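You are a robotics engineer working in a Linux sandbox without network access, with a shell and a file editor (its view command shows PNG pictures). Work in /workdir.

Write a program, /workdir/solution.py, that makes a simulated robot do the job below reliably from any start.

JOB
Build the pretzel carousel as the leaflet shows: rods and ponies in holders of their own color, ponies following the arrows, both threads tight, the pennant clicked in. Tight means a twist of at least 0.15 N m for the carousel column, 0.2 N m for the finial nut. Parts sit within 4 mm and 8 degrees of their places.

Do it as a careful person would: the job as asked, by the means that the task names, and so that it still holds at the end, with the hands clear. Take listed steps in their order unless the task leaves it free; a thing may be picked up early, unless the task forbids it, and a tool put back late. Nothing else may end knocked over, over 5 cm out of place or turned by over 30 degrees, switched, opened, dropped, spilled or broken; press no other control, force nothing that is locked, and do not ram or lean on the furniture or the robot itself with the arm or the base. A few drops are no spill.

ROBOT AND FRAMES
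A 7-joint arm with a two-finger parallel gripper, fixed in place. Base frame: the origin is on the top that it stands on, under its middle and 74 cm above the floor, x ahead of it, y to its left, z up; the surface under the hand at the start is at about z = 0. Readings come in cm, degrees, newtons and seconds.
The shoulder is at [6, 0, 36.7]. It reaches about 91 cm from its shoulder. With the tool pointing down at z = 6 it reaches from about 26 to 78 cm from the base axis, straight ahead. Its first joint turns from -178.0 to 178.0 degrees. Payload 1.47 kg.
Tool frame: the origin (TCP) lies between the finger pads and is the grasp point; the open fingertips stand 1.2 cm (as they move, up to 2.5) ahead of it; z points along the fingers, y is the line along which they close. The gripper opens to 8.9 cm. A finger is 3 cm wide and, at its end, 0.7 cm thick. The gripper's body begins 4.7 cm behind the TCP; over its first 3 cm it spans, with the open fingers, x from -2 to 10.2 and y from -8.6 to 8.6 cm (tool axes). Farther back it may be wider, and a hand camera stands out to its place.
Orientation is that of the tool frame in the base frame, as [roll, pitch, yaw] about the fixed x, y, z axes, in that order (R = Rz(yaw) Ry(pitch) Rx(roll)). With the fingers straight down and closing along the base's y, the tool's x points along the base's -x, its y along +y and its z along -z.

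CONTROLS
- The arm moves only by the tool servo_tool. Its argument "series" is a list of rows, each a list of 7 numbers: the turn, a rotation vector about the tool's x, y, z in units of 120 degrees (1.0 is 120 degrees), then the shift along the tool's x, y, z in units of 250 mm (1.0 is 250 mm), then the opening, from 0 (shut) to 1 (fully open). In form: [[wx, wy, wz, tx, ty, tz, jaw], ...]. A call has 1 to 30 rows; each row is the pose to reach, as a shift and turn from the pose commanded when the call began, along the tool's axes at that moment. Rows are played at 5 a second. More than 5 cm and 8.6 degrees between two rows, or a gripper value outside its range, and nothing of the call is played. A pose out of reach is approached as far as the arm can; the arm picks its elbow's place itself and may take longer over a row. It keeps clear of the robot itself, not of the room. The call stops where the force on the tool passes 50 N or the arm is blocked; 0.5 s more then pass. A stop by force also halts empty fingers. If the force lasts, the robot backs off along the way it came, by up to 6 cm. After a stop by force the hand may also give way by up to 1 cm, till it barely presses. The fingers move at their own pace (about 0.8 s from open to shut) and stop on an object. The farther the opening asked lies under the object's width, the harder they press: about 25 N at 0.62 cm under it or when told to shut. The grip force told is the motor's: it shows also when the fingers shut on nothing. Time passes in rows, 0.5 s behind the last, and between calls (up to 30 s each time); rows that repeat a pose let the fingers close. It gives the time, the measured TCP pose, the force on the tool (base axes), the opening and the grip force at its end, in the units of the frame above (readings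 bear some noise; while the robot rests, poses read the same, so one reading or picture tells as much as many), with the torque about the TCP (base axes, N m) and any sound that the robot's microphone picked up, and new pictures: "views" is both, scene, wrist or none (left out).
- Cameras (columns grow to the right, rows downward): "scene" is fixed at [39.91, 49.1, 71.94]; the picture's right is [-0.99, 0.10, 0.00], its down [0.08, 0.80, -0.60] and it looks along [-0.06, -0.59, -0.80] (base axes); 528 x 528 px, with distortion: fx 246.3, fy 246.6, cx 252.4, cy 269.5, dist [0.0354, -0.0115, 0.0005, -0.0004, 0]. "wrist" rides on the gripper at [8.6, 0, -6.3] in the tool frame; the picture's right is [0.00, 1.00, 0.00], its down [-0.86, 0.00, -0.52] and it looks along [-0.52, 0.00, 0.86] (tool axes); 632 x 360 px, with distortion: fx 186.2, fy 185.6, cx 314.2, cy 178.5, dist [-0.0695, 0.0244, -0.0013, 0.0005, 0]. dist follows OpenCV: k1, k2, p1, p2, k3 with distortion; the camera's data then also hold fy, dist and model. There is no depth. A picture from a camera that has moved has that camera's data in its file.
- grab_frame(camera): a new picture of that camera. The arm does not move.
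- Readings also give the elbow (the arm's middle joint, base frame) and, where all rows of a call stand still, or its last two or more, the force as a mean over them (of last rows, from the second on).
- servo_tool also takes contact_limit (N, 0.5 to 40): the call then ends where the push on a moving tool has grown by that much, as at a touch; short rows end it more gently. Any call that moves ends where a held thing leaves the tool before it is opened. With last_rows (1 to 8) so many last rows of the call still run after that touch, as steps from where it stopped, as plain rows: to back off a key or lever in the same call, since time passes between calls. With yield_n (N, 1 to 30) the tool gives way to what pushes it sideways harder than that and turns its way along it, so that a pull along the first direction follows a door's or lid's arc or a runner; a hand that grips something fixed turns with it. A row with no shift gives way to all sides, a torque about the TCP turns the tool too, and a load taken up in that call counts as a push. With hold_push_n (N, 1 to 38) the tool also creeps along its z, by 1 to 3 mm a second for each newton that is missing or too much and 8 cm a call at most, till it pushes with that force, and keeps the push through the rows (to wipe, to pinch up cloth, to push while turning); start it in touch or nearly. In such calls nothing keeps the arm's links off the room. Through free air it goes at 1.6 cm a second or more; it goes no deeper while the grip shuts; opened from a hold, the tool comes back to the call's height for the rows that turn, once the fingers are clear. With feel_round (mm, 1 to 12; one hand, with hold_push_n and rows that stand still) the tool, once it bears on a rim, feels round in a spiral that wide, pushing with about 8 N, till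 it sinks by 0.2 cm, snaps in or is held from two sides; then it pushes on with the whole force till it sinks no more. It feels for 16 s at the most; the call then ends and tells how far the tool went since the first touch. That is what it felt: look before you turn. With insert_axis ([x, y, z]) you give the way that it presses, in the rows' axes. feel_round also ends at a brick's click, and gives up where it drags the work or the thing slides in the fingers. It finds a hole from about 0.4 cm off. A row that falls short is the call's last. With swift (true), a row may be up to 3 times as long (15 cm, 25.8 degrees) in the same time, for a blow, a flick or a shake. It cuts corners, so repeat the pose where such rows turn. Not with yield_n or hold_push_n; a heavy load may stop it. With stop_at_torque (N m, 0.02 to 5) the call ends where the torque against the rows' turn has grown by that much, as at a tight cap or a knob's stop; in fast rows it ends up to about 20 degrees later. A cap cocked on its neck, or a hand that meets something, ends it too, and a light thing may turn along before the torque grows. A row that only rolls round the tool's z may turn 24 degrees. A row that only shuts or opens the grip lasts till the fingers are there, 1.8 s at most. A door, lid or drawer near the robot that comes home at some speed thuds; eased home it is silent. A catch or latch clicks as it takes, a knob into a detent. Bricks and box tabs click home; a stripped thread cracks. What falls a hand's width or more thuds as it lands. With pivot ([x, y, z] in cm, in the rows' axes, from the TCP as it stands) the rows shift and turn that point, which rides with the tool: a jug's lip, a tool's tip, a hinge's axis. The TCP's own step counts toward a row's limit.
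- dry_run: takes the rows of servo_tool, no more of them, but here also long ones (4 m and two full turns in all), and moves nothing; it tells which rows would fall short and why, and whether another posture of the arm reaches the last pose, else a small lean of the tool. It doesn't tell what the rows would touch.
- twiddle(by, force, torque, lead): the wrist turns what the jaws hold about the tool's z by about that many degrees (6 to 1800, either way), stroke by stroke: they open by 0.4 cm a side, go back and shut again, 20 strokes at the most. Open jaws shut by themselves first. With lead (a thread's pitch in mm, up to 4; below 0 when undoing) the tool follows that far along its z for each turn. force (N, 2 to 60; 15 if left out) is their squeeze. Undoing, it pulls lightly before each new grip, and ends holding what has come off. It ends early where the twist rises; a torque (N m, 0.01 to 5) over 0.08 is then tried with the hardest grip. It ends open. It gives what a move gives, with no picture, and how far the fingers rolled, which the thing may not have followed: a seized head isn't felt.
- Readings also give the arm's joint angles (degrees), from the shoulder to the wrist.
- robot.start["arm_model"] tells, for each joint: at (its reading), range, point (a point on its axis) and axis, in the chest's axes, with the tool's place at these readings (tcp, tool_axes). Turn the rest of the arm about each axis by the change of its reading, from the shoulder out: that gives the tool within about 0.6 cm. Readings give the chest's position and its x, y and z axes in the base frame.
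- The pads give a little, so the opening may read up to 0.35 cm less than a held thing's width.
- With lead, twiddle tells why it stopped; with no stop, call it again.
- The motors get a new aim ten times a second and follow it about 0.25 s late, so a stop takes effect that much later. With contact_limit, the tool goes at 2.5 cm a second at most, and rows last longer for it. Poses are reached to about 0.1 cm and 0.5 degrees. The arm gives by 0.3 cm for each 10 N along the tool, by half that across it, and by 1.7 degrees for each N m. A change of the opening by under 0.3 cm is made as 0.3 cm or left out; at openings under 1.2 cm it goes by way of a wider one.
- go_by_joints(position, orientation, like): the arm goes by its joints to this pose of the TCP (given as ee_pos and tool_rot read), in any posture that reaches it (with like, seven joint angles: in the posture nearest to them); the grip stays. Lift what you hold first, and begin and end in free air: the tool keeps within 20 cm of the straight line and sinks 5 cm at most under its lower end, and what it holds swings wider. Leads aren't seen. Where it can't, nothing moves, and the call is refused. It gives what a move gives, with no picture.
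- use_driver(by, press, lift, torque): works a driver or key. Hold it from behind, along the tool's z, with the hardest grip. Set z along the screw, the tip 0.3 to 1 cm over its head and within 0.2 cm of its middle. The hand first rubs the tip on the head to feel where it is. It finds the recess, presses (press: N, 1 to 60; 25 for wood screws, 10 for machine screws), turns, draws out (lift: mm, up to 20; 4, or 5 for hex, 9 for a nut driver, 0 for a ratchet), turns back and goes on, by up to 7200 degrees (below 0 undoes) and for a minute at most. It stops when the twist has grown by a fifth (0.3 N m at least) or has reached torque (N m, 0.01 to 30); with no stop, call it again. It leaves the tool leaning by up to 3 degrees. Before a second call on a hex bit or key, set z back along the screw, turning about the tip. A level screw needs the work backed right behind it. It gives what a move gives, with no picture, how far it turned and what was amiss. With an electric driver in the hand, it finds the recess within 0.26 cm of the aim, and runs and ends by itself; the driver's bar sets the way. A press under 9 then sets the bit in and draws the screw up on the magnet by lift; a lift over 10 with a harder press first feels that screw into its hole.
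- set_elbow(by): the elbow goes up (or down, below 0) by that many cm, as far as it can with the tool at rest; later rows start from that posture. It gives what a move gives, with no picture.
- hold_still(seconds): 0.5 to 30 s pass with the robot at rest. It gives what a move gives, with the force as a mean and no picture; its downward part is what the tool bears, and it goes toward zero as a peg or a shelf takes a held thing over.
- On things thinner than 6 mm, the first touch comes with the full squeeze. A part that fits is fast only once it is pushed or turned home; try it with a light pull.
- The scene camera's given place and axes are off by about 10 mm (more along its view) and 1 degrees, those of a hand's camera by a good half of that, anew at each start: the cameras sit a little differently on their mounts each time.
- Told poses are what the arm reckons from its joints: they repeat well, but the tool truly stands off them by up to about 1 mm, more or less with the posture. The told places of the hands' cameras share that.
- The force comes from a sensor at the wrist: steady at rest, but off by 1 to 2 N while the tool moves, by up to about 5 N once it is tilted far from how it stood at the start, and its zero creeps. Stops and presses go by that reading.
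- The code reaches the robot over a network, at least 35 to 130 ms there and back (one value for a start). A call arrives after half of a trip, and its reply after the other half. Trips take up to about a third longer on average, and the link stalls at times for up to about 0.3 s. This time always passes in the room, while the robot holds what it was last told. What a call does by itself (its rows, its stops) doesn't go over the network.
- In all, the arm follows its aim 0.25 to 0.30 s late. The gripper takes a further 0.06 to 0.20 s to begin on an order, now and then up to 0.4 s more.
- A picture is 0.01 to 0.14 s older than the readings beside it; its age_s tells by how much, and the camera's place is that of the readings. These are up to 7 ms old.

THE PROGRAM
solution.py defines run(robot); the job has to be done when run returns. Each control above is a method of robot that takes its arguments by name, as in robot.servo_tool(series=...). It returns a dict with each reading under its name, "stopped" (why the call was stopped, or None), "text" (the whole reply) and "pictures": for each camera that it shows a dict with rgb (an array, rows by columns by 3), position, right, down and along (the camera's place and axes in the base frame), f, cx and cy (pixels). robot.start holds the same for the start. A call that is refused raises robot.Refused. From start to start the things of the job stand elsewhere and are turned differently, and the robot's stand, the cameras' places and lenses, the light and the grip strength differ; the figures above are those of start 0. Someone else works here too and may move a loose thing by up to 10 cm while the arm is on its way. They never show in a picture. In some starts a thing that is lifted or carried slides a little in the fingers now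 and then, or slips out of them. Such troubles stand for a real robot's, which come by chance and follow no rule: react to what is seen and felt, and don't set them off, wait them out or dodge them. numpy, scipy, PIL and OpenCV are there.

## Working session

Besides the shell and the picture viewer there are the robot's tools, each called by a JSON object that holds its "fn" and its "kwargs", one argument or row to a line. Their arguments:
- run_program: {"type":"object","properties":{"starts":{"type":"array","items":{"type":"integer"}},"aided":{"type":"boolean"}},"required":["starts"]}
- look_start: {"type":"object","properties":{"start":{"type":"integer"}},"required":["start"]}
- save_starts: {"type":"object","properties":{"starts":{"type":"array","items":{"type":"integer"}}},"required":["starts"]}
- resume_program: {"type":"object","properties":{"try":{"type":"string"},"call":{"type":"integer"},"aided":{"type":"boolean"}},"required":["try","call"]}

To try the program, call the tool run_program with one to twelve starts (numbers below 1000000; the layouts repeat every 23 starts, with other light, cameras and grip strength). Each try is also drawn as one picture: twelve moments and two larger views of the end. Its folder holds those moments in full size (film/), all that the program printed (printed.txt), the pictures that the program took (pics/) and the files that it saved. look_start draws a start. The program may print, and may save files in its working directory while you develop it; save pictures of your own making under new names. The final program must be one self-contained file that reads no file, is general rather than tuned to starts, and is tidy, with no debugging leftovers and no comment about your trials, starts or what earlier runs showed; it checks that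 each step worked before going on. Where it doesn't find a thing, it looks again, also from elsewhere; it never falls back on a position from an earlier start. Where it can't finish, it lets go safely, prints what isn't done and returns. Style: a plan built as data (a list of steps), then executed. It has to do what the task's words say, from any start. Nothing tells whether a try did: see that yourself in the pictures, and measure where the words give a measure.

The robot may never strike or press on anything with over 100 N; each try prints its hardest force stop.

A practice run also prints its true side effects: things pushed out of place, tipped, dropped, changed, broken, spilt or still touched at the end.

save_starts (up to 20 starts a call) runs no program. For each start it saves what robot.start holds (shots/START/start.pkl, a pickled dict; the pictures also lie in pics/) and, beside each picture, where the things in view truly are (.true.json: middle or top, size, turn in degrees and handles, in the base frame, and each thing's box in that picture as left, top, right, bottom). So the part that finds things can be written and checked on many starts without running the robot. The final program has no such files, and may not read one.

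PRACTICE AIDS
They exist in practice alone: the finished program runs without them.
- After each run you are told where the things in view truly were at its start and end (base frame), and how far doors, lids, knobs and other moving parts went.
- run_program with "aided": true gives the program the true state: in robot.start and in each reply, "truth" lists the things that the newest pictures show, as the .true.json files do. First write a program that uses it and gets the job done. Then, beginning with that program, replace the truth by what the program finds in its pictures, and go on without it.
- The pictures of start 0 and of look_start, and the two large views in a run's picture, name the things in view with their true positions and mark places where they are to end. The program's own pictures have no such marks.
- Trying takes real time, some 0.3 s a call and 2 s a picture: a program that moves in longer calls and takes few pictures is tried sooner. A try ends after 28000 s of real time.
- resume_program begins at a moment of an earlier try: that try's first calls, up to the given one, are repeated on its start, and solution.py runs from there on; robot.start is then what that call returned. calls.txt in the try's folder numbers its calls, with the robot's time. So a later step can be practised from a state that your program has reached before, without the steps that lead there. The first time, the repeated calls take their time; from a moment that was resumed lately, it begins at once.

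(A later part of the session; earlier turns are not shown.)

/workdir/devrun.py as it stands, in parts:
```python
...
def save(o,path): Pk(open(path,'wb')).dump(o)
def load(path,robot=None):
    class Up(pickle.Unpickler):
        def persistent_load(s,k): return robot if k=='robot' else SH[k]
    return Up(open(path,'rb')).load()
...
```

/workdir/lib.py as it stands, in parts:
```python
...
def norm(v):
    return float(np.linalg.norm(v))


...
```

View /workdir/v/a.png

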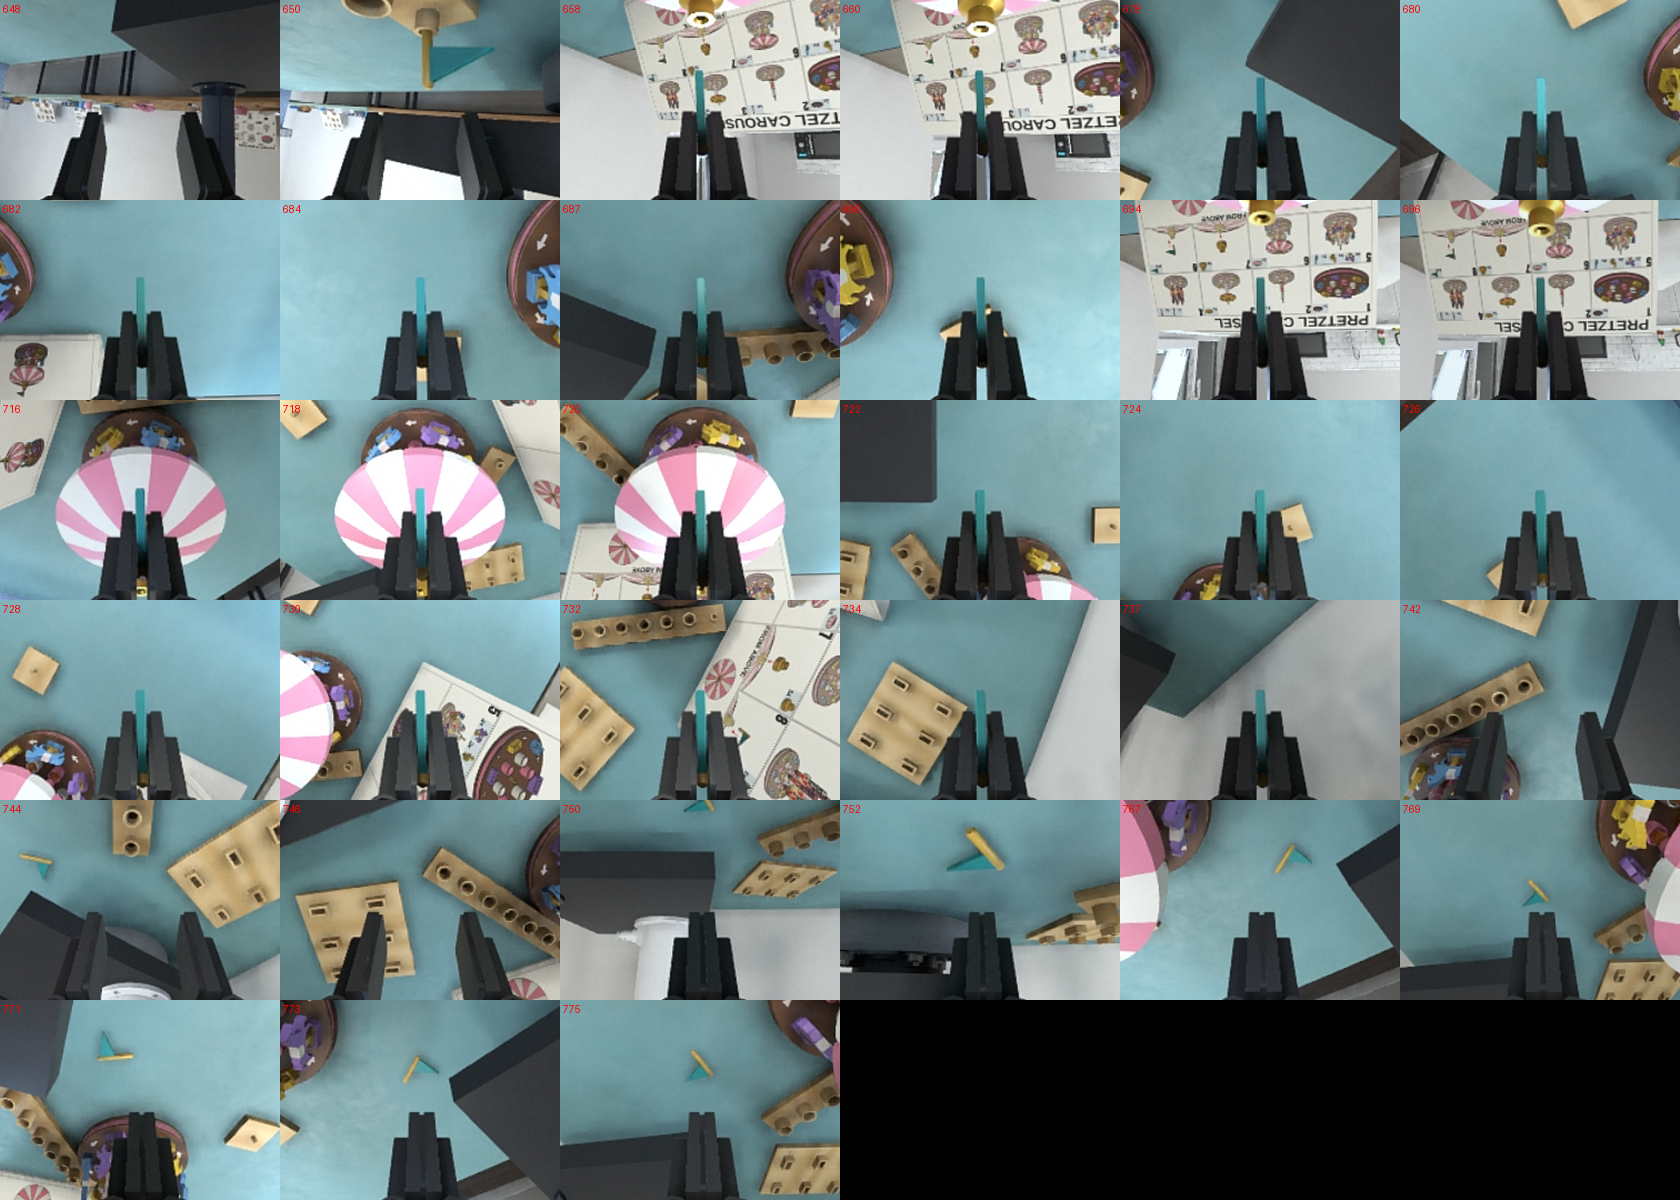

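```bash
cd /workdir && cat src/m_plan.py src/p_kit.py
```

```text
# ---------------------------------------------------------------- choosing grips

# 'path' runs from the tool's pose at the thing by way of the gate, where the load is free, into the open.
Stance = collections.namedtuple("Stance", "path posture turn")
Move = collections.namedtuple("Move", "cost grip seat stances")

# Costs: of a move that needs no second thought, of a new grip, of shifting the base, of a step that can't be done.
EASY, REGRIP, SHIFT, NO_WAY = 8.0, 4.0, 3.0, 100.0
HOVER = 4.5
LONGEST_DRAG = 9


def awkwardness(T, shoulder):
    """How far a place is from the handiest distance to the arm."""
    return abs(norm((T[:3, 3] - shoulder)[:2]) - 45)


class Stances:
    """The ways to hold a thing at one place, by grip and turn. They are worked out only as far as they matter."""

    def __init__(self, planner, thing, grips, seat=None, near=None):
        self.motion, self.thing = planner.motion, thing
        self.blocks = planner.scene.obstacles(thing.family())
        self.lift = (seat or thing.seat or Seat(None, None)).lift
        self.spins = bool(seat and seat.spins)
        places = [(turn, seat_pose(seat, turn)) for turn in seat.turns] if seat else [(0, thing.T)]
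        known, self.ways = {}, []
        self.index = np.zeros((len(grips), len(places)), int)
        for (i, grip), (j, (turn, T)) in itertools.product(enumerate(grips), enumerate(places)):
            key = (grip.opening, *np.round((T @ grip.pose)[:3].ravel() + 1e-4, 2))
            if key not in known:
                known[key] = len(self.ways)
                self.ways.append((grip, T))
            self.index[i, j] = known[key]
        self.turns = [turn for turn, _ in places]
        tools = [T @ grip.pose for grip, T in self.ways]
        self.postures = [sorted(((strain + planner.mistrust(tool) + (0 if near is None else norm(q - near) / 150), q)
                                 for strain, q in options), key=first)
                         for tool, options in zip(tools, self.motion.postures(tools))]
        self.cost = np.array([options[0][0] if options else np.inf for options in self.postures])
        self.cramp, self.paths = {}, {}

    def work_out(self, k):
        """Takes way k one stage further; tells whether it was already worked out in full."""
        if k in self.paths:
            return True
        if k not in self.cramp:
            self.cramp[k] = self.crampedness(*self.ways[k])
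        else:
            path = self.way_out(*self.ways[k], self.postures[k][0][1])
            if path:
                self.paths[k] = path
            else:
                del self.postures[k][0]
        self.cost[k] = self.postures[k][0][0] + self.cramp[k] if self.postures[k] else np.inf
        return False

    def crampedness(self, grip, T):
        tool, own = T @ grip.pose, self.thing.shape.blocks.moved(T)
        fingers = moved_balls(tool, np.r_[finger_balls(grip.opening), finger_balls(grip.width)])
        palm = np.r_[palm_balls(grip.opening), palm_balls(grip.width)]
        finger_gap, palm_gap = self.blocks.gap(fingers), self.blocks.gap(moved_balls(tool, palm))
        if self.spins:
            palm_gap = min(self.blocks.gap(moved_balls(tool @ flat(0, 0, turn), palm)) for turn in range(0, 360, 20)) - 0.6
        palm_gap = min(palm_gap, own.gap(moved_balls(tool, palm)) + 0.2)
        if finger_gap < 0.1 - grip.brush or palm_gap < 0.4 * self.motion.caution:
            return np.inf
        return 30 * max(0, 0.1 - finger_gap) + 2 * max(0, 1 - finger_gap / 0.6) + 2 * max(0, 1 - palm_gap / 1.5)

    def way_out(self, grip, T, q):
        """The path and its last posture, if it is free both for the open hand and for the loaded one.
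        On a path that runs sideways, the open fingers have to keep well off the thing itself."""
        tool = T @ grip.pose
        load = moved_balls(inv(grip.pose), self.thing.shape.balls)
        empty, shut, loaded = hand_balls(grip.opening), hand_balls(grip.width), hand_balls(grip.width, load)
        own = self.thing.shape.blocks.moved(T)
        around = self.blocks + own
        up = T[:3, 2] if self.lift >= OUT_OF_GUIDE else UP
        rise = [shifted(tool, h * up) for h in np.linspace(0, self.lift, math.ceil(self.lift / 1.2) + 1)]
        outward = (tool[:3, 3] - self.motion.kin.shoulder) * (1, 1, 0)
        handier = outward / norm(outward) * np.sign(45 - norm(outward))

        def free(posture, riders, margin):
            return (self.motion.spare(posture, padded(empty, margin), around) > 0
                    and self.motion.spare(posture, padded(riders, margin), self.blocks) > 0)

        slants = [(climb * UP + aside * handier, 0.4) for climb, aside in ((0.8, 0.6), (0.6, 0.8))]
        for direction, leeway in [(UP, 0), (-tool[:3, 2], 0)] + slants:
            poses = rise + [shifted(rise[-1], s * direction) for s in np.arange(1.2, 20, 1.2)]
            passed, brush = [], grip.brush
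            for k, (pose, posture) in enumerate(zip(poses, self.motion.along(q, poses))):
                grazes = k >= len(rise) and own.gap(moved_balls(pose, finger_balls(grip.opening))) < leeway - grip.brush
                if grazes or not free(posture, loaded if k >= len(rise) else shut, 0.05 - brush):
                    break
                passed.append((pose, posture))
                if brush and free(posture, loaded, 0.3):
                    brush = 0
                if lowest(pose, loaded) > CRUISE and k >= len(rise) and free(posture, loaded, TRAVEL_MARGIN):
                    break
            if len(passed) < len(rise):
                return None
            for pose, posture in passed[:len(rise) - 1:-1]:
                if free(posture, loaded, TRAVEL_MARGIN):
                    return [tool, rise[-1], pose], posture
        return None

    def best(self):
        """For each grip, its cheapest way so far."""
        return self.index[np.arange(len(self.index)), self.cost[self.index].argmin(axis=1)]

    def joints(self, ways):
        return np.array([self.postures[k][0][1] if self.postures[k] else np.zeros(7) for k in ways])

    def stance(self, i, k):
        return Stance(*self.paths[k], self.turns[list(self.index[i]).index(k)])


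def cheapest(grips, seat, *places):
    """The cheapest grip that serves at all the places, or None. A long swing between them counts against it."""
    while grips:
        ways = [place.best() for place in places]
        total = np.array([grip.cost for grip in grips]) + sum(place.cost[k] for place, k in zip(places, ways))
        swings = np.diff([place.joints(k) for place, k in zip(places, ways)], axis=0)
        i = int(np.argmin(total + np.linalg.norm(swings, axis=2).sum(axis=0) / 90))
        if not np.isfinite(total[i]):
            break
        if all(place.work_out(k[i]) for place, k in zip(places, ways)):
            return Move(total[i], grips[i], seat, [place.stance(i, k[i]) for place, k in zip(places, ways)])
    return None


def suited(grips, seat):
    """The grips that serve at a seat: where the thing is to be spun, only those along its axis."""
    return [grip for grip in grips if grip.pose[2, 2] < -0.998 or not seat.spins]


class Planner:
    """Chooses how to take a thing to its seat, if need be by way of another place."""

    def __init__(self, motion, scene):
        self.motion, self.scene, self.failed = motion, scene, []

    def mistrust(self, tool):
        """Extra cost for a tool pose like one that has led to trouble."""
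        return 2 * sum(norm((tool - other)[:3, 3]) < 2 and turn_between(tool, other) < 12 for other in self.failed) ** 2

    def hold(self, thing, grips, seat=None, near=None):
        """How to hold a thing at a seat, or where it is."""
        return cheapest(grips, seat, Stances(self, thing, grips, seat, near))

    def at_seat(self, thing, seat, near=None):
        return self.hold(thing, suited(thing.shape.rests["upright"].grips, seat), seat, near)

    def sweep(self, thing, tool, q, opening):
        """The tool's poses as it turns clockwise about a thing's axis, as far as there is room for that."""
        axis, blocks, hand = frame(thing.T[:3, 3]), self.scene.obstacles([thing]), palm_balls(opening)
        poses = [axis @ flat(0, 0, -angle) @ inv(axis) @ tool for angle in range(0, 37, 3)]
        postures, _ = self.motion.kin.refine([q] * len(poses), np.array(poses), range(7))
        room = np.array([self.motion.spare(posture, hand, blocks) for posture in postures])
        return poses[1:np.cumprod(room > min(0.6, room[0] - 0.3)).sum()]

    def hold_to_turn(self, thing, grips, near):
        """How to hold a thing where it is, with as much room as can be had for turning it."""
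        def cost(move):
            (tool, _, _), posture, _ = move.stances[0]
            return move.cost - len(self.sweep(thing, tool, posture, move.grip.opening))

        return min(filter(None, (self.hold(thing, [grip], near=near) for grip in grips)), key=cost, default=None)

    def transfer(self, thing, seat, known, near=None):
        """How to take a thing straight to a seat. 'known' keeps the stances at both places for later calls."""
        grips, places = suited(thing.grips(), seat), []
        for place, T, joints in ((None, thing.T, near), (seat, seat_pose(seat, seat.turns[0]), None)):
            key = (thing.rest, len(grips), place is None, T.tobytes())
            known[key] = known.get(key) or Stances(self, thing, grips, place, joints)
            places.append(known[key])
        return cheapest(grips, seat, *places)

    def stopovers(self, thing, rest):
        """Seats where a thing can be put down for a new grip; each way round counts as one where that matters."""
        shoulder, berths = self.motion.kin.shoulder, [seat for seat in thing.berths if seat.rest == rest]
        free = sorted(self.scene.vacant(berths, thing), key=lambda seat: awkwardness(seat_pose(seat), shoulder))
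        if len(thing.shape.turns) == 1:
            free = [seat._replace(turns=(turn,)) for seat in free for turn in seat.turns if turn % 45 == 0]
        return free if berths else list(itertools.islice(self.scene.spots(thing, shoulder, rest), 4))

    def next_move(self, thing, seat, near=None):
        """The first move toward the seat, with a cost for the whole way; None if there is no way.
        On that way a thing may be stood up, and be put down elsewhere once as it lies and once as it stands."""
        known = {}

        def search(joints, may_shift):
            best = self.transfer(thing, seat, known, joints)
            for rest in ["upright"] * (thing.rest != "upright") + [thing.rest] * may_shift:
                stands_up = rest != thing.rest
                for stopover in self.stopovers(thing, rest):
                    if best and best.cost < (EASY if best.seat is seat else EASY + REGRIP):
                        return best
                    move = self.transfer(thing, stopover, known, joints)
                    if not move or (best and move.cost + REGRIP >= best.cost):
                        continue
                    with in_thought([thing]):
                        thing.settle(stopover, move.stances[1].turn)
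                        onward = search(None, stands_up)
                    if onward and (not best or onward.cost + REGRIP < best.cost):
                        best = move._replace(cost=max(move.cost, onward.cost) + REGRIP)
            return best

        hopeful = self.transfer(thing, seat, known, near) or (self.at_seat(thing, seat) and self.hold(thing, thing.grips()))
        return search(near, True) if hopeful else None

    def snatch(self, thing, near):
        """How to pick a loose thing up roughly; the move has no seat."""
        return self.hold(thing, [grip for grip in thing.shape.rough if (thing.T @ grip.pose)[2, 2] < -0.3], near=near)

    def drag(self, thing, near):
        """How to put the shut fingertips on a thing that lies on the table; the move's seat is the best place to draw it to."""
        table, balls = self.scene.table, moved_balls(thing.T, thing.shape.balls)
        around, P = table.room + bulk(self.scene.others([thing])), apply(thing.T, thing.shape.spots[0][1])
        x, y, _ = P[np.argmax(around.nearest(P) - 0.5 * ((P - thing.middle()) ** 2).sum(axis=1))]
        grips = [grip._replace(pose=inv(thing.T) @ grip.pose) for grip in touches((x, y, balls[:, 2:].sum(axis=1).max() + 0.2))]
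        move = None if thing.seat or thing.T[2, 2] > 0.9 else self.hold(thing, grips, near=near)
        if not move:
            return None
        (tool, _, clear), posture, _ = move.stances[0]
        posture, places = [posture, *self.motion.along(posture, beeline(clear, tool, 1.2))][-1], []
        for way in ROUND:
            shifts = [polar(length, way) for length in range(1, LONGEST_DRAG)]
            for shift, q in zip(shifts, self.motion.along(posture, [shifted(tool, shift) for shift in shifts])):
                T = shifted(thing.T, shift)
                gap = around.gap(moved_balls(T, thing.shape.balls))
                if min(gap, self.motion.spare(q, hand_balls(0), around)) < 0:
                    break
                places.append((min(gap, table.inset(T[None, :3, 3])[0] / 2) - awkwardness(T, self.motion.kin.shoulder) / 8, T))
        return move._replace(seat=Seat(None, max(places, key=first)[1])) if places else None

    def opening_move(self, thing, seat, near):
        """How to begin with a thing. Where a loose one lies askew, hemmed in or at a bad distance, rougher means
        take the place of those that don't serve or have failed twice."""
        means, doubted = [lambda: self.next_move(thing, seat, near)], []
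        handy = self.scene.room_round(thing) > 5 and awkwardness(thing.T, self.motion.kin.shoulder) < 18
        if not (thing.host or (thing.grips() and (len(thing.shape.rests) == 1 or handy))):
            means += [lambda: self.snatch(thing, near), lambda: self.drag(thing, near)]
        for move in filter(None, (plan() for plan in means)):
            if self.mistrust(move.stances[0].path[0]) < EASY:
                return move
            doubted.append(move)
        return min(doubted, key=first, default=None)

    def put_down(self, thing, grip, seat, near, misses):
        """How to bring a thing that is in the hand to the seat, or else to a holder or the table. After every two
        misses one more of these is passed over; for a pony also the stalls, which are as tight as the slots."""
        choices = [[seat] if seat and suited([grip], seat) else [], self.stopovers(thing, "upright")]
        choices += [self.stopovers(thing, rest) for rest in thing.shape.rests if rest != "upright"]
        places = itertools.chain(*choices[misses // 2 * (1 + (thing.shape is PONY)):])
        return next(filter(None, (self.hold(thing, [grip], place, near) for place in places)), None)

    def lay_downs(self, thing, riders, near):
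        """Tool poses and postures that hold a thing over the bare table as nearly at rest as they can, the best first."""
        name = list(thing.shape.rests)[-1]
        ups = np.array([rest.pose[2, :3] for key, rest in thing.shape.rests.items() if key != "upright"] or [UP])
        spots = itertools.islice(self.scene.spots(thing, self.motion.kin.shoulder, name), 0, 5, 2)
        tools = [hand_pose(seat.pose[:3, 3], side, lean) @ frame(R=rot("x", roll))
                 for seat, side, lean, roll in itertools.product(spots, ROUND[::2], LEANS[:5], (0, -20, 20))]
        tools = [shifted(tool, (HOVER - lowest(tool, riders)) * UP) for tool in tools]
        options = [(strain + self.mistrust(tool) + norm(q - near) / 100 - 12 * max(ups @ (tool @ thing.local)[2, :3])
                    + 2 * lowest(tool @ thing.local, thing.shape.balls), tool, q)
                   for tool, postures in zip(tools, self.motion.postures(tools)) for strain, q in postures]
        return [option[1:] for option in sorted(options, key=first)]

    def toil(self, steps, seats_only=False, enough=np.inf):
        """How much harder than easy the steps would be, as the scene stands."""
        total = 0.0
        with in_thought([step.thing for step in steps]):
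            for thing, seat in ((step.thing, step.seat) for step in steps):
                if total < enough and not seats_only:
                    move = self.next_move(thing, seat)
                    total += max(0, move.cost - EASY - REGRIP * (move.seat is not seat)) if move else NO_WAY
                elif total < enough and (seat.spins or thing.shape is PONY):
                    move = self.at_seat(thing, seat)
                    total += max(0, move.cost - EASY / 2) if move else NO_WAY
                thing.settle(seat, seat.turns[0])
        return total

    def better_site(self, base, steps, may_stay):
        """A seat for the base at which the steps are much easier than where it stands, or None."""
        bound = self.toil(steps, seats_only=True) - SHIFT if may_stay else np.inf
        spots = itertools.islice(self.scene.spots(base, self.motion.kin.shoulder, apart=5), 30)
        sites = [Seat(None, base.T)] * may_stay + list(spots)
        ranked = []
        for turn, site in itertools.product((0, 20, -20, 10, -10, 30), sites):
            if bound > 0 and sum(cost < 1 for cost, _ in ranked) < 3:
                with in_thought([base]):
                    base.settle(site, turn)
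                    ranked.append((self.toil(steps, True, min(bound, NO_WAY)), site._replace(turns=(turn,))))
        ranked = [site for cost, site in sorted(ranked, key=lambda rank: int(rank[0])) if cost < min(bound, NO_WAY)]
        best, least = None, self.toil(steps) - SHIFT if ranked and may_stay else np.inf
        for site in itertools.islice((site for site in ranked if least > 0 and self.transfer(base, site, {})), 4):
            with in_thought([base]):
                base.settle(site, site.turns[0])
                cost = self.toil(steps, enough=least)
            if cost < least:
                best, least = site, cost - SHIFT
        return best


# ---------------------------------------------------------------- the kit and the plan

@dataclasses.dataclass
class Step:
    """Steps of one stage may be taken in any order; 'skill' is the method of Job that carries the step out."""
    stage: int
    skill: str
    thing: Thing
    seat: Seat = None
    done: bool = False
    tries: int = 0
    put_off: int = 0

    def __str__(self):
        return f"{self.skill.replace('_', ' ')} the {self.thing}"


class Kit:
    """The things of the job, each in its holder. 'ride' is 0 where the arrows run counter-clockwise, else 180."""

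    def __init__(self):
        self.base, self.column, self.guide = Thing("base", BASE), Thing("column", COLUMN), Thing("rod guide", GUIDE)
        self.canopy, self.nut = Thing("canopy", CANOPY), Thing("finial nut", NUT)
        self.rack, self.tray = Thing("rod rack", RACK), Thing("pony tray", TRAY)
        self.leaflet, self.peg_block = Thing("leaflet", LEAFLET), Thing("peg block", PEG_BLOCK)
        sockets = [Seat(self.rack, T, ROUND, 2.6, 1.8) for T in SOCKETS]
        stalls = [Seat(self.tray, T, (0, 180), 1.6, 0.95) for T in STALLS]
        perches = [Seat(self.rack, T @ flat(0, -2 * side) @ PONY.rests[name].pose, (0,), 1.0, 3.0, rest=name)
                   for T in PERCHES for name, side in FLANKS.items()]
        self.rods = [Thing("rod", ROD, "candy", sockets).settle(seat) for seat in sockets]
        self.ponies = [Thing("pony", PONY, "paint", stalls + perches).settle(seat) for seat in stalls]
        socket = Seat(self.rack, PENNANT_SOCKET, ROUND, 1.8, 1.0)
        self.pennant = Thing("pennant", PENNANT, None, [socket]).settle(socket)
        self.loose = [self.base, self.leaflet, self.canopy, self.rack, self.tray, self.guide, self.peg_block,
                      self.column, self.nut]
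        self.ride = 0


def make_plan(kit, shoulder):
    """The leaflet's steps. Rods and ponies go to holders of their own colour, those at a handy distance first."""
    def on_column(height, lift, depth, turns=ROUND, spins=False):
        return Seat(kit.base, flat(0, 0, 0, height), turns, lift, depth, spins)

    def matched(parts, holders):
        for part in sorted(parts, key=lambda part: awkwardness(part.T, shoulder)):
            yield part, holders.pop([colour for colour, _ in holders].index(part.colour))[1]

    colours = [colour for colour, _ in kit.base.marks]
    cups = [(colour, Seat(kit.base, T, ROUND, OUT_OF_GUIDE, 1.6, guide=kit.guide)) for colour, T in zip(colours[:6], CUPS)]
    slots = [(colour, Seat(kit.base, T, (kit.ride,), 2.0, 1.1)) for colour, T in zip(colours[6:], SLOTS)]
    return [Step(1, "make_room_round", kit.base),
            Step(2, "screw_on", kit.column, on_column(3.1, 1.8, 0.8, spins=True)),
            Step(3, "seat", kit.guide, on_column(10.4, 10.3, 1.2, GUIDE.turns)),
            *(Step(4, "seat", rod, seat) for rod, seat in matched(kit.rods, cups)),
            *(Step(5, "seat", pony, seat) for pony, seat in matched(kit.ponies, slots)),
            Step(6, "look_over", kit.base),
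            Step(7, "seat", kit.canopy, on_column(13.0, 7.7, 1.2)),
            Step(8, "screw_on", kit.nut, on_column(19.65, 1.0, 0.8, spins=True)),
            Step(9, "click_in", kit.pennant, on_column(20.6, 1.8, 0.6)),
            Step(10, "look_over", kit.base)]
```

```bash
cd /workdir && cat sol_drag.py; cat dev.py | head -60; cat src/g_fit.py
```

```text
import sys; sys.path.insert(0,'/workdir')
import devrun, dev
from lib import *
def run(robot):
    rng=np.random.default_rng(int(abs(robot.start['pictures']['scene']['position'][0])*1000)); st={}; DR=int(abs(robot.start['pictures']['scene']['position'][0])*1000) in (40020,40210,22080,22060); st['off' if DR else 'set']=1
    ci=Job.click_in; lo=Hands.lower
    def click_in(job,thing,seat):
        h,pl,b=job.hands,job.planner,job.kit.base
        if not st.get('set'):
            st['set']=1
            m=pl.next_move(thing,seat,job.arm.joints); h.take(thing,m.grip,m.stances[0]); g=h.grip._replace(pose=inv(thing.local))
            seats=[Seat(None,flat(*(b.T[:3,3]+polar(r,a))[:2])) for r in (12,13.5,15,17) for a in rng.permutation(np.arange(0,360,30))]
            seats=[s for s in seats if bulk(job.scene.others(b.family())).nearest(s.pose[None,:3,3])[0]>6 and job.scene.table.inset(s.pose[:3,3])>10]
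            mv=next(filter(None,(pl.hold(thing,[g],s,job.arm.joints) for s in seats)))
            h.put_away(thing,mv)
            if thing.rest=='upright': dev.P('## STANDS'); return ci(job,thing,seat)
            mv=pl.drag(thing,job.arm.joints); a=heading(b.T[:3,3]-thing.middle()); ar=bulk(job.scene.others([thing])); L=0
            for s in np.arange(.2,8,.2):
                d=polar(s,a)
                if ar.gap(moved_balls(shifted(thing.T,d),thing.shape.balls))<.1 or ar.gap(moved_balls(shifted(mv.stances[0].path[0],d),hand_balls(0)))<.3: break
                L=s
            dev.P('## DRAG IN',L,thing.middle().round(1),(thing.middle()+polar(L,a)).round(1))
            h.drag(thing,mv._replace(seat=Seat(None,shifted(thing.T,polar(L,a)))))
            mv=pl.drag(thing,job.arm.joints)
            dev.P('## DRAG OUT',thing.middle().round(1),'gap %.1f'%ar.gap(moved_balls(thing.T,thing.shape.balls)),mv and (thing.middle()+(mv.seat.pose-thing.T)[:3,3]).round(1))
            if mv: h.drag(thing,mv)
            dev.P('## NOW',thing.middle().round(1))
        ci(job,thing,seat)
    def lower(h,thing,seat,stance):
        if thing.shape is PENNANT and seat.host and seat.host.shape is BASE and not st.get('off'):
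            st['off']=1; d=rng.choice([-.9,.9]); dev.P('## OFFSET',d,polar(d,heading(stance.path[0][:3,0])).round(2))
            v=inv(stance.path[0])[:3,:3]@polar(d,heading(stance.path[0][:3,0])); thing.local=shifted(thing.local,v)
        return lo(h,thing,seat,stance)
    Job.click_in=click_in; Hands.lower=lower
    devrun.main(robot,skip=('rod','pony','rod guide','look_over'))
# development wrapper: logs every call and keeps every picture
import sys; sys.path.insert(0,'/workdir')
import pickle, time, numpy as np
SKIP=('time','ee_pos','tool_rot','contact_force','torque','gripper_width','gripper_force','joint angles','elbow','chest position','chest axes',"joints allow a turn about the tool's z of",'stops so far','mean force','hardest press of base, trunk or arm so far')
def P(*a):
    with open('log.txt','a') as f: print(*a,file=f)
class Spy:
    def __init__(s,r): s.r=r; s.start=r.start; s.Refused=r.Refused; s.last=r.start; s.n=0; s.calls=0; s.truth=None
    def __getattr__(s,name):
        def f(**k):
            s.calls+=1
            try: l=getattr(s.r,name)(**k)
            except s.Refused as e: s.calls-=1; P(s.calls,name,'REFUSED',e,{a:np.round(b,1).tolist() for a,b in k.items() if a in('position','orientation','like')}); raise
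            if name=='grab_frame':
                d=dict(l['pictures'][k['camera']]); d.update(ee_pos=s.last['ee_pos'],tool_rot=s.last['tool_rot'],w=s.last['gripper_width'],q=s.last['joint angles'],truth=l.get('truth'))
                s.truth=l.get('truth'); pickle.dump(d,open('p%03d.pkl'%s.n,'wb')); P(s.calls,'pic p%03d'%s.n); s.n+=1
                return l
            o={a:(np.round(b,2).tolist() if not isinstance(b,str) else b) for a,b in k.items() if a not in('series','views','position','orientation','like')}
            q=np.array(l['joint angles']); ex=''
            if 'like' in k: ex='dq %.0f like(%s)'%(np.abs(q-k['like']).max(),','.join('%.1f'%x for x in k['like']))
            elif 'series' in k: ex='n%d d%.2f dq3 %.0f'%(len(k['series']),25*np.linalg.norm(k['series'][-1][3:6]),q[2]-s.last['joint angles'][2])
            P(s.calls,name[:5],o or '',ex,'t',l['time'],l['ee_pos'],l['tool_rot'],'F',l['contact_force'],'T',l['torque'],'w',l['gripper_width'],'q',[round(x) for x in q])
            t=[x for x in l['text'].split('\n') if x.split(':')[0] not in SKIP]
            if t: P('   ',[x.replace('the force on the tool changed by as much as was asked','TOUCH').split('; the commanded')[0] for x in t])
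            s.last=l
            return l
        return f
# ---------------------------------------------------------------- things and where they sit

# A place for a thing: 'turns' are the yaws that fit as well, 'lift' is how far above it the thing is free,
# 'depth' how far it goes in below the last rim that could hold it up, 'spins' whether the hand turns round there,
# 'guide' a loose plate that it passes on the way in.
Seat = collections.namedtuple("Seat", "host pose turns lift depth spins rest guide",
                              defaults=(ROUND, 1.0, 1.2, False, "upright", None))


class Thing:
    """Something on the table. Its pose is kept relative to its host, so it follows whatever it stands in.
    It is 'fast' once it is screwed or clicked to its host."""

    def __init__(self, name, shape, colour=None, berths=()):
        self.name, self.shape, self.colour, self.berths = name, shape, colour, berths
        self.host, self.local, self.seat, self.guests, self.marks = None, np.eye(4), None, [], []
        self.rest, self.fast = next(iter(shape.rests)), False

    def __str__(self):
        return f"{self.colour} {self.name}" if self.colour else self.name

    @property
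    def T(self):
        return self.host.T @ self.local if self.host else self.local

    @property
    def held(self):
        return self.host.held if isinstance(self.host, Thing) else self.host is not None

    def put(self, local, host=None, rest="upright", seat=None):
        if self.host:
            self.host.guests.remove(self)
        if host:
            host.guests.append(self)
        self.host, self.local, self.rest, self.seat = host, local, rest, seat
        return self

    def settle(self, seat, turn=0.0):
        return self.put(seat.pose @ flat(0, 0, turn), seat.host, seat.rest, seat)

    def lay(self, T, seats=()):
        """Takes a pose in which the thing was seen: in one of the seats, or else loose and named by its nearest rest."""
        for seat in seats:
            D = inv(seat_pose(seat)) @ T
            if norm(D[:2, 3]) < 0.45 and -1 < D[2, 3] < 0.45 and D[2, 2] > math.cos(math.radians(10)):
                aligned = seat.turns is ROUND or any(abs(wrap(yaw_of(D) - turn)) < 6 for turn in seat.turns)
                return self.put(inv(seat.host.T) @ T, seat.host, seat.rest, seat if aligned else seat._replace())
        spun = [T @ flat(0, 0, turn) for turn in (range(360) if self.shape.turns is ROUND else (0,))]
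        rests = self.shape.rests
        name, T = max(itertools.product(rests, spun), key=lambda way: rests[way[0]].pose[2, :3] @ way[1][2, :3])
        on_top, lift = T[2, 3] > rests[name].pose[2, 3] + 0.3, OUT_OF_GUIDE if self.shape is ROD and T[2, 2] > 0.85 else 3.0
        if self.shape is BASE and not on_top:
            T = flat(*T[:2, 3], yaw_of(T))
        return self.put(T, None, name, Seat(None, T, lift=lift) if on_top else None)

    def grips(self):
        """The grips for the way it lies; none where it lies askew."""
        pose, grips = self.shape.rests[self.rest]
        most_tilt = 25 if self.shape is BASE else 10
        return grips if pose[2, :3] @ self.T[2, :3] > math.cos(math.radians(most_tilt)) else []

    def painted(self, spots):
        """Coloured spots of its shape as (colour, points in the base frame)."""
        return [(self.colour if colour == "own" else colour, apply(self.T, P)) for colour, P in spots]

    def middle(self):
        return apply(self.T, self.shape.balls[:, :3]).mean(axis=0)

    def root(self):
        return self.host.root() if isinstance(self.host, Thing) else self

    def family(self):
        return [self] + [member for guest in self.guests for member in guest.family()]

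    def blocks(self):
        return self.shape.blocks.moved(self.T)


def bulk(things):
    return sum((thing.blocks() for thing in things), Blocks())


@contextlib.contextmanager
def in_thought(things):
    """Lets things be moved in the scene, and puts them back afterwards."""
    before = [(thing.local, thing.host, thing.rest, thing.seat) for thing in things]
    try:
        yield
    finally:
        for thing, state in zip(things, before):
            thing.put(*state)


def seat_pose(seat, turn=0.0):
    return (seat.host.T if seat.host else np.eye(4)) @ seat.pose @ flat(0, 0, turn)


class Scene:
    """The table and the things on it, as last seen."""

    def __init__(self):
        self.table, self.things, self.explored = None, [], False

    def others(self, things=()):
        return [thing for thing in self.things if thing not in things and not thing.held]

    def vacant(self, seats, thing):
        """Those of the seats that are free for a thing."""
        return [seat for seat in seats if not any(norm((other.T - seat_pose(seat))[:3, 3]) < 1
                                                  for other in self.others([thing, seat.host]))]

    def room_round(self, thing):
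        """How far a thing lies from all else."""
        return (self.table.room + bulk(self.others(thing.family()))).gap(moved_balls(thing.T, thing.shape.balls))

    def obstacles(self, without=()):
        return self.table.room + self.table.top + (bulk(self.others(without)) if self.explored else self.table.unexplored)

    def spots(self, thing, shoulder, rest="upright", apart=8):
        """Seats on the bare table: first those that are roomy, well off its edges and at a handy distance from the arm."""
        P = apply(self.table.T, grid(*(np.arange(-h, h, 2.0) for h in self.table.half)).reshape(-1, 3))
        balls = moved_balls(thing.shape.rests[rest].pose, thing.shape.balls)
        middle = (balls.min(axis=0) + balls.max(axis=0))[:2] / 2
        size = (np.linalg.norm(balls[:, :2] - middle, axis=1) + balls[:, 3]).max()
        blocks = self.table.room + bulk(self.others(thing.family()))
        foot, waist, head = (blocks.nearest(P + z * UP) for z in (1, 8, 20))
        foot, verge = np.minimum(foot, waist) - size, self.table.inset(P) - size
        cost = (((np.linalg.norm((P - shoulder)[:, :2], axis=1) - 44) / 12) ** 2 + 4 * np.maximum(0, 1 - head / 26)
                + 1.5 * np.maximum(0, 1 - foot / 8) + 4 * np.maximum(0, 1 - verge / 22)
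                + np.linalg.norm(P - thing.T[:3, 3], axis=1) / 50)
        cost[(foot < 1.5) | (verge < 3)] = np.inf
        while np.isfinite(cost.min()):
            p = P[np.argmin(cost)]
            cost[np.linalg.norm(P - p, axis=1) < apart] = np.inf
            if rest == "upright":
                yield Seat(None, flat(*p[:2], yaw_of(thing.T)))
                continue
            for yaw in heading(p - shoulder) + np.array([70, -70]):
                yield Seat(None, flat(*p[:2], yaw) @ flat(*-middle) @ thing.shape.rests[rest].pose, (0,), rest=rest)


# ---------------------------------------------------------------- fitting outlines to pictures

def seen_outline(things, view, hiders):
    """Points on the things' outlines that the view should show, their pixels and the outline's normals there."""
    rows = []
    for thing in things:
        for solid in thing.shape.solids:
            W = thing.T @ solid.T
            r = solid.outline(apply(inv(W), view.eye))
            rows.append(np.c_[apply(W, r[:, :3]), r[:, 3:6] @ W[:3, :3].T, r[:, 6:] @ W[:3, :3].T])
    rows = np.concatenate(rows)
    rows = rows[view.inside(view.project(rows[:, :3]), 5)]
    for blocks, grow in ((bulk(things), -0.06), (hiders, 0.1), (view.gripper if things[0].held else view.hand, 0.15)):
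        rows = rows[~blocks.hides(view.eye, rows[:, :3], grow)]
    P, along = rows[:, :3], rows[:, 3:6] / np.linalg.norm(rows[:, 3:6], axis=1, keepdims=True)
    uv = view.project(P)
    tangent = view.project(P + 0.01 * along) - uv
    normal = tangent[:, ::-1] * (-1, 1) / (np.linalg.norm(tangent, axis=1, keepdims=True) + 1e-12)
    outward = ((view.project(P + 0.01 * rows[:, 6:]) - uv) * normal).sum(axis=1, keepdims=True)
    return P, uv, normal * np.sign(outward)


def edge_offsets(view, uv, normal, radius):
    """Pixels along each normal to the nearest clear edge, or nan. A wide search heeds only where the table begins."""
    steps = np.arange(-radius - 1, radius + 1.01, 0.25)
    line = sample(view.likeness("table") if radius > 6 else view.smooth, uv[:, None] + normal[:, None] * steps[:, None])
    change, steps = line[:, 8:] - line[:, :-8], steps[4:-4]
    contrast = 50 * change if radius > 6 else np.linalg.norm(change, axis=2)
    peaks = np.zeros(contrast.shape, bool)
    peaks[:, 2:-2] = (contrast[:, 2:-2] >= contrast[:, 1:-3]) & (contrast[:, 2:-2] > contrast[:, 3:-1])
    k = np.clip(np.argmax(peaks * contrast * np.exp(-0.5 * (steps / radius) ** 2), axis=1), 2, len(steps) - 3)
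    i = np.arange(len(k))
    a, b, c = contrast[i, k - 2], contrast[i, k], contrast[i, k + 2]
    offset = steps[k] + 0.5 * np.clip(0.5 * (a - c) / np.minimum(a - 2 * b + c, -1e-6), -1, 1)
    return np.where(peaks[i, k] & (b > 14), offset, np.nan)


class Fit:
    """A thing whose pose is to be fitted: 'spread' tells how far it may be off along and about the axes of the frame
    'about', and 'focus' is a point near which the outline counts most."""

    def __init__(self, thing, scene, spread, about=None, focus=None):
        self.thing, self.spread, self.focus = thing, np.maximum(spread, 1e-4), focus
        self.members = [member for member in thing.family() if norm((member.T - thing.T)[:2, 3]) < 0.5]
        self.hiders = STAND + bulk(scene.others(self.members))
        self.about, self.before = frame(thing.T[:3, 3]) if about is None else about, thing.T
        self.count, self.match = 0, 0.0

    def weights(self, P):
        return np.ones(len(P)) if self.focus is None else 0.3 + 3 * np.exp(-((P - self.focus) ** 2).sum(axis=1) / 12)

    def set(self, x):
        T = self.about @ twist(x) @ inv(self.about) @ self.before
        self.thing.local = inv(self.thing.host.T) @ T if self.thing.host else T


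def slopes(T, P, pull):
    """Change of the pixel offsets with a shift (cm) and a turn (degrees) in the frame T."""
    pull = pull @ T[:3, :3]
    return np.c_[pull, np.cross(apply(inv(T), P), pull) * math.pi / 180]


def adjust(fits, views, radii=(5, 3, 2, 1.5), mount=None):
    """Moves the things till their outlines lie on the pictures' edges; with 'mount' also the camera on its bracket."""
    spread = np.concatenate([fit.spread for fit in fits] + [np.full(6, 1e-4 if mount is None else 0.7)])
    x = np.zeros(len(spread))
    for radius in radii:
        A, b, heed, owner = [], [], [], []
        for (k, fit), view in itertools.product(enumerate(fits), views):
            P, uv, normal = seen_outline(fit.members, view, fit.hiders)
            pull = np.stack([((view.project(P + 0.01 * e) - uv) * normal).sum(axis=1) * 100 for e in np.eye(3)], axis=1)
            J = np.zeros((len(P), len(x)))
            J[:, 6 * k:6 * k + 6], J[:, -6:] = slopes(fit.about @ twist(x[6 * k:6 * k + 6]), P, pull), -slopes(view.T, P, pull)
            A.append(J)
            b.append(edge_offsets(view, uv, normal, radius))
            heed.append(fit.weights(P))
            owner.append(np.full(len(P), k))
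        A, b, heed, owner = map(np.concatenate, (A, b, heed, owner))
        found, b, step = np.isfinite(b), np.nan_to_num(b), np.zeros(len(x))
        for scale in np.maximum(0.35, 0.6 * radius * 0.7 ** np.arange(10)):
            weight = 2 * heed * found / (1 + ((b - A @ step) / scale / 1.5) ** 2) ** 2
            step = np.linalg.solve((A.T * weight) @ A + np.diag(spread ** -2), (A.T * weight) @ b - x / spread ** 2)
        close = found & (np.abs(b - A @ step) < 0.8)
        x += step
        for k, fit in enumerate(fits):
            fit.set(x[6 * k:6 * k + 6])
            fit.count = int((owner == k).sum())
            fit.match = close[owner == k].sum() / max(fit.count, 1)
        for view in views if mount is not None else ():
            view.T = view.told @ mount @ twist(x[-6:])
    return None if mount is None else mount @ twist(x[-6:])
```

```bash
cd /workdir && cat devrun.py; python3 - <<'E'
import glob,pickle,os,numpy as np
n=0
for d in sorted(glob.glob('runs/0[4-7]*')):
    fs=sorted(glob.glob(d+'/p[0-9][0-9][0-9].pkl'))
    if len(fs)<30: continue
    def first(fs):
        for f in fs:
            t=pickle.load(open(f,'rb')).get('truth')
            if not t: continue
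            t=t if isinstance(t,list) else t.get('things',[])
            for x in t:
                if 'rod holder' in x.get('name',''): return x
    a,b=first(fs[:15]),first(fs[::-1][:12])
    if a and b:
        if n==0: print(a)
        n+=1
        dd=np.linalg.norm(np.subtract(a['middle'],b['middle']))
        if dd>1: print(d,round(dd,1),a['middle'],b['middle'])
print(n)
E
```

```text
# development: runs lib's job with logging of calls and fits
import sys; sys.path.insert(0,'/workdir')
import lib, dev, pickle, numpy as np, builtins, traceback, time, resource
from lib import *
SH={k:v for k,v in vars(lib).items() if isinstance(v,Shape)}
class Pk(pickle.Pickler):
    def persistent_id(s,o):
        if isinstance(o,Shape): return [k for k,v in SH.items() if v is o][0]
        if isinstance(o,dev.Spy): return 'robot'
def save(o,path): Pk(open(path,'wb')).dump(o)
def load(path,robot=None):
    class Up(pickle.Unpickler):
        def persistent_load(s,k): return robot if k=='robot' else SH[k]
    return Up(open(path,'rb')).load()
def room(t):
    x,y=t.half; far=-np.sign(inv(t.T)[1,3]); b=STAND+box(-x,x,far*y,far*(y+80),-10,TALLEST,t.T)
    for s in(-1,1): b+=box(s*(x-2),s*(x+80),-200,200,-10,200,t.T)
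    return b
def err(t,T,truth):
    c=[x for x in (truth or []) if x['name'].split()[-1]==t.name.split()[-1] and (not t.colour or t.colour in x['name'])]
    if not c: return ''
    b=t.shape.balls; mid=apply(T,((b[:,:3]-b[:,3:]).min(0)+(b[:,:3]+b[:,3:]).max(0))/2*(0,0,1)); x=min(c,key=lambda x:norm(mid-x['centre']))
    return '| at %s err %s tilt %s'%(x['centre'],np.round(mid-x['centre'],2),x['tilt'])
def main(robot,resume=None,drops=None,skip=()):
    pickle.dump(dict(robot.start),open('start.pkl','wb'))
    r=dev.Spy(robot); P=dev.P; t0=time.time()
    def pr(*a):
        P("##",*a,'[%.0fs]'%(time.time()-t0)); a[0]=="not done:" and a[1].stage>1 and getattr(robot,"quiet",0) or builtins.print(*a)
    lib.print=pr
    adj=lib.adjust
    def adjust(fits,views,*a,**k):
        B=[f.thing.T for f in fits]; out=adj(fits,views,*a,**k)
        if len(fits)==1 and getattr(r,'busy',0):
            f=fits[0]; t=f.thing; D=inv(f.about)@t.T@inv(B[0])@f.about; e=''
            c=[x for x in (r.truth or []) if x['name'].split()[-1]==t.name.split()[-1]]
            if c:
                mid=apply(t.T,(t.shape.balls[:,:3].min(0)+t.shape.balls[:,:3].max(0))/2*(0,0,1)); x=min(c,key=lambda x:norm(mid-x['centre']))
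                e='| err %s z0 %.1f/%.1f tilt %s'%(np.round(mid-x['centre'],2)[:2],t.T[2,3],x['foot_top_z'][0],x['tilt'])
                if t.shape in(BASE,GUIDE,PONY): e+=' dyaw %.1f'%wrap(yaw_of(t.T)-x['yaw'],60)
            P('   fit',t,'HELD' if t.held else '','n%d m%.2f'%(f.count,f.match),np.round(D[:3,3],2),np.round(Rotation.from_matrix(D[:3,:3]).as_rotvec(degrees=True),1),e)
        return out
    lib.adjust=adjust
    prep=Job.prepare
    def prepare(s):
        if resume:
            j=load(resume,r); s.__dict__.update(j.__dict__); s.arm.reading=robot.start; r.calls=int(resume.split('job')[-1].split('.')[0])
            s.scene.table.room=room(s.scene.table)
        else: prep(s)
        r.busy=1; r.job=s; pr('prepared')
    Job.prepare=prepare
    co=Job.carry_out
    def carry_out(s,step):
        save(s,'job%04d.pkl'%r.calls); return co(s,step)
    Job.carry_out=carry_out
    ex=Job.execute
    def execute(s):
        try: ex(s)
        except Exception: P(traceback.format_exc()); raise
    Job.execute=execute
    lik=Eyes.likeliest
    def likeliest(s,thing,views,seats,spot,reach):
        r.busy=0; save((s,thing,seats,spot,reach,[v.n for v in views]),'loc%04d.pkl'%r.calls); out=lik(s,thing,views,seats,spot,reach); r.busy=1
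        P('   locate',thing,len(views),'conv %.2f'%out[0],'tilt %.0f'%np.degrees(np.arccos(np.clip(out[1][2,2],-1,1))),err(thing,out[1],r.truth)); return out
    Eyes.likeliest=likeliest
    if drops:
        rng=np.random.default_rng(int(abs(robot.start['pictures']['scene']['position'][0])*1000)); wd=Hands.withdraw; sw=Mover.swing; cd=Hands.come_down; plan={}
        def let(a,t):
            plan[id(t)]=None; P('## DROP',t,np.round(t.T[:3,3],1)); w=a.asked_width; a.set_jaws(a.width+1.0); a.play([np.zeros(6)]*2); a.set_jaws(w)
        def mode(a):
            t=next(iter(a.guests),None)
            if t and id(t) not in plan: plan[id(t)]=rng.choice(['lift','way','down'],p=drops.get('p',(.3,.5,.2))) if rng.random()<drops.get(t.name,0) else None
            return t,plan.get(id(t))
        def withdraw(h):
            t,m=mode(h.arm)
            if m=='lift' and h.way_back: h.arm.slide(frame(h.arm.T[:3,3]+rng.uniform(.1,1)*(h.way_back[-1]-h.arm.T[:3,3]),h.arm.T[:3,:3]),1.2); let(h.arm,t)
            wd(h)
        def swing(m,posture,goal=None,halvings=3):
            t,k=mode(m.arm)
            if k=='way' and halvings==3 and (goal is not None or rng.random()<.5):
                plan[id(t)]=None; sw(m,m.arm.joints+rng.uniform(.1,1)*(posture-m.arm.joints)); let(m.arm,t); raise Trouble('the held thing left the tool')
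            return sw(m,posture,goal,halvings)
        def come_down(h,stance,aim):
            g=cd(h,stance,aim); t,m=mode(h.arm)
            if m=='down': h.arm.slide(frame(h.arm.T[:3,3]+rng.uniform(0,.8)*(h.way_back[-1]-h.arm.T[:3,3]),h.arm.T[:3,:3]),1.2); h.way_back.pop(0); let(h.arm,t); raise Trouble('the held thing left the tool')
            return g
        Hands.withdraw=withdraw; Mover.swing=swing; Hands.come_down=come_down
    if skip:
        mp=lib.make_plan; lib.make_plan=lambda *a:[s for s in mp(*a) if s.thing.name not in skip and s.skill not in skip]
    if resume: Job.__init__=lambda s,robot:None
    call=Arm.call
    def call2(s,control,asked=None,**k):
        out=call(s,control,asked,**k)
        if asked is not None and not out['stopped']: r.errs.append((control,len(k.get('series',[])),untwist(inv(asked)@s.T),(s.T-asked)[:3,3]))
        return out
    Arm.call=call2; r.errs=[]
    look=Eyes.look
    def look2(s):
        v=look(s); v.n=r.n-1
        rd=s.arm.reading; s.arm.reading={k:x for k,x in rd.items() if k not in('pictures','truth')}
        save(s,'s%03d.pkl'%(r.n-1)); s.arm.reading=rd; return v
    Eyes.look=look2
    try: lib.run(r)
    except Exception: P(traceback.format_exc()); raise
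    finally: pickle.dump(r.errs,open('errs.pkl','wb')); P('## end real %.0fs cpu %.0fs mem %d'%(time.time()-t0,time.process_time(),resource.getrusage(0).ru_maxrss/1024))
0
```

```bash
cd /workdir && python3 - <<'E'
import glob,json
from PIL import Image,ImageDraw
def pick(d,cs):
    calls=[l.split() for l in open(d+'/calls.txt') if l[0].isdigit()]
    g=[c for c in calls if c[3]=='grab_frame']
    fs=sorted(glob.glob(d+'/pics/*_wrist.png'),key=lambda f:int(f.split('/')[-1].split('_')[0]))
    off=len(fs)-len(g)
    return [(d[-4:]+' '+c[0],fs[i+off]) for i,c in enumerate(g) if int(c[0]) in cs]
sel=pick('runs/077_start1132',(648,650,658))+pick('runs/077_start1129',(605,631,639))
M=Image.new('RGB',(2*632,3*360))
for k,(c,f) in enumerate(sel):
    im=Image.open(f).convert('RGB'); ImageDraw.Draw(im).text((3,3),c,fill=(255,0,0)); M.paste(im,(k//3*632,k%3*360))
    j=json.load(open(f[:-4]+'.json')); print(c,[round(x,1) for x in j['position']],[round(x,2) for x in j['along']],[round(x,2) for x in j['right']])
M.save('v/a.png')
E
sed -n 646,660p runs/077_start1132/calls.txt
```

```text
1132 648 [27.1, 9.9, 18.8] [-0.81, 0.51, -0.29] [-0.5, -0.86, -0.1]
1132 650 [26.9, 9.6, 8.5] [-0.79, 0.54, -0.28] [-0.54, -0.84, -0.1]
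1132 658 [20.8, 39.8, 29.4] [0.84, -0.42, -0.36] [0.45, 0.89, -0.0]
1129 605 [47.5, 14.2, 19.1] [-0.14, 0.01, -0.99] [-0.06, -1.0, -0.0]
1129 631 [40.8, 3.6, 12.6] [0.06, 0.77, -0.64] [-0.99, 0.12, 0.04]
1129 639 [69.3, 6.8, 34.8] [-0.72, 0.02, -0.69] [-0.02, -1.0, 0.0]
646 1338.8 s go_by_joints
647 1341.0 s go_by_joints
648 1341.0 s grab_frame
649 1346.2 s servo_tool
650 1346.3 s grab_frame
651 1347.9 s servo_tool
652 1349.7 s servo_tool
653 1351.1 s servo_tool
654 1352.3 s servo_tool
655 1355.2 s servo_tool
656 1357.2 s go_by_joints
657 1359.0 s go_by_joints
658 1359.0 s grab_frame
659 1360.2 s servo_tool
660 1360.2 s grab_frame
```

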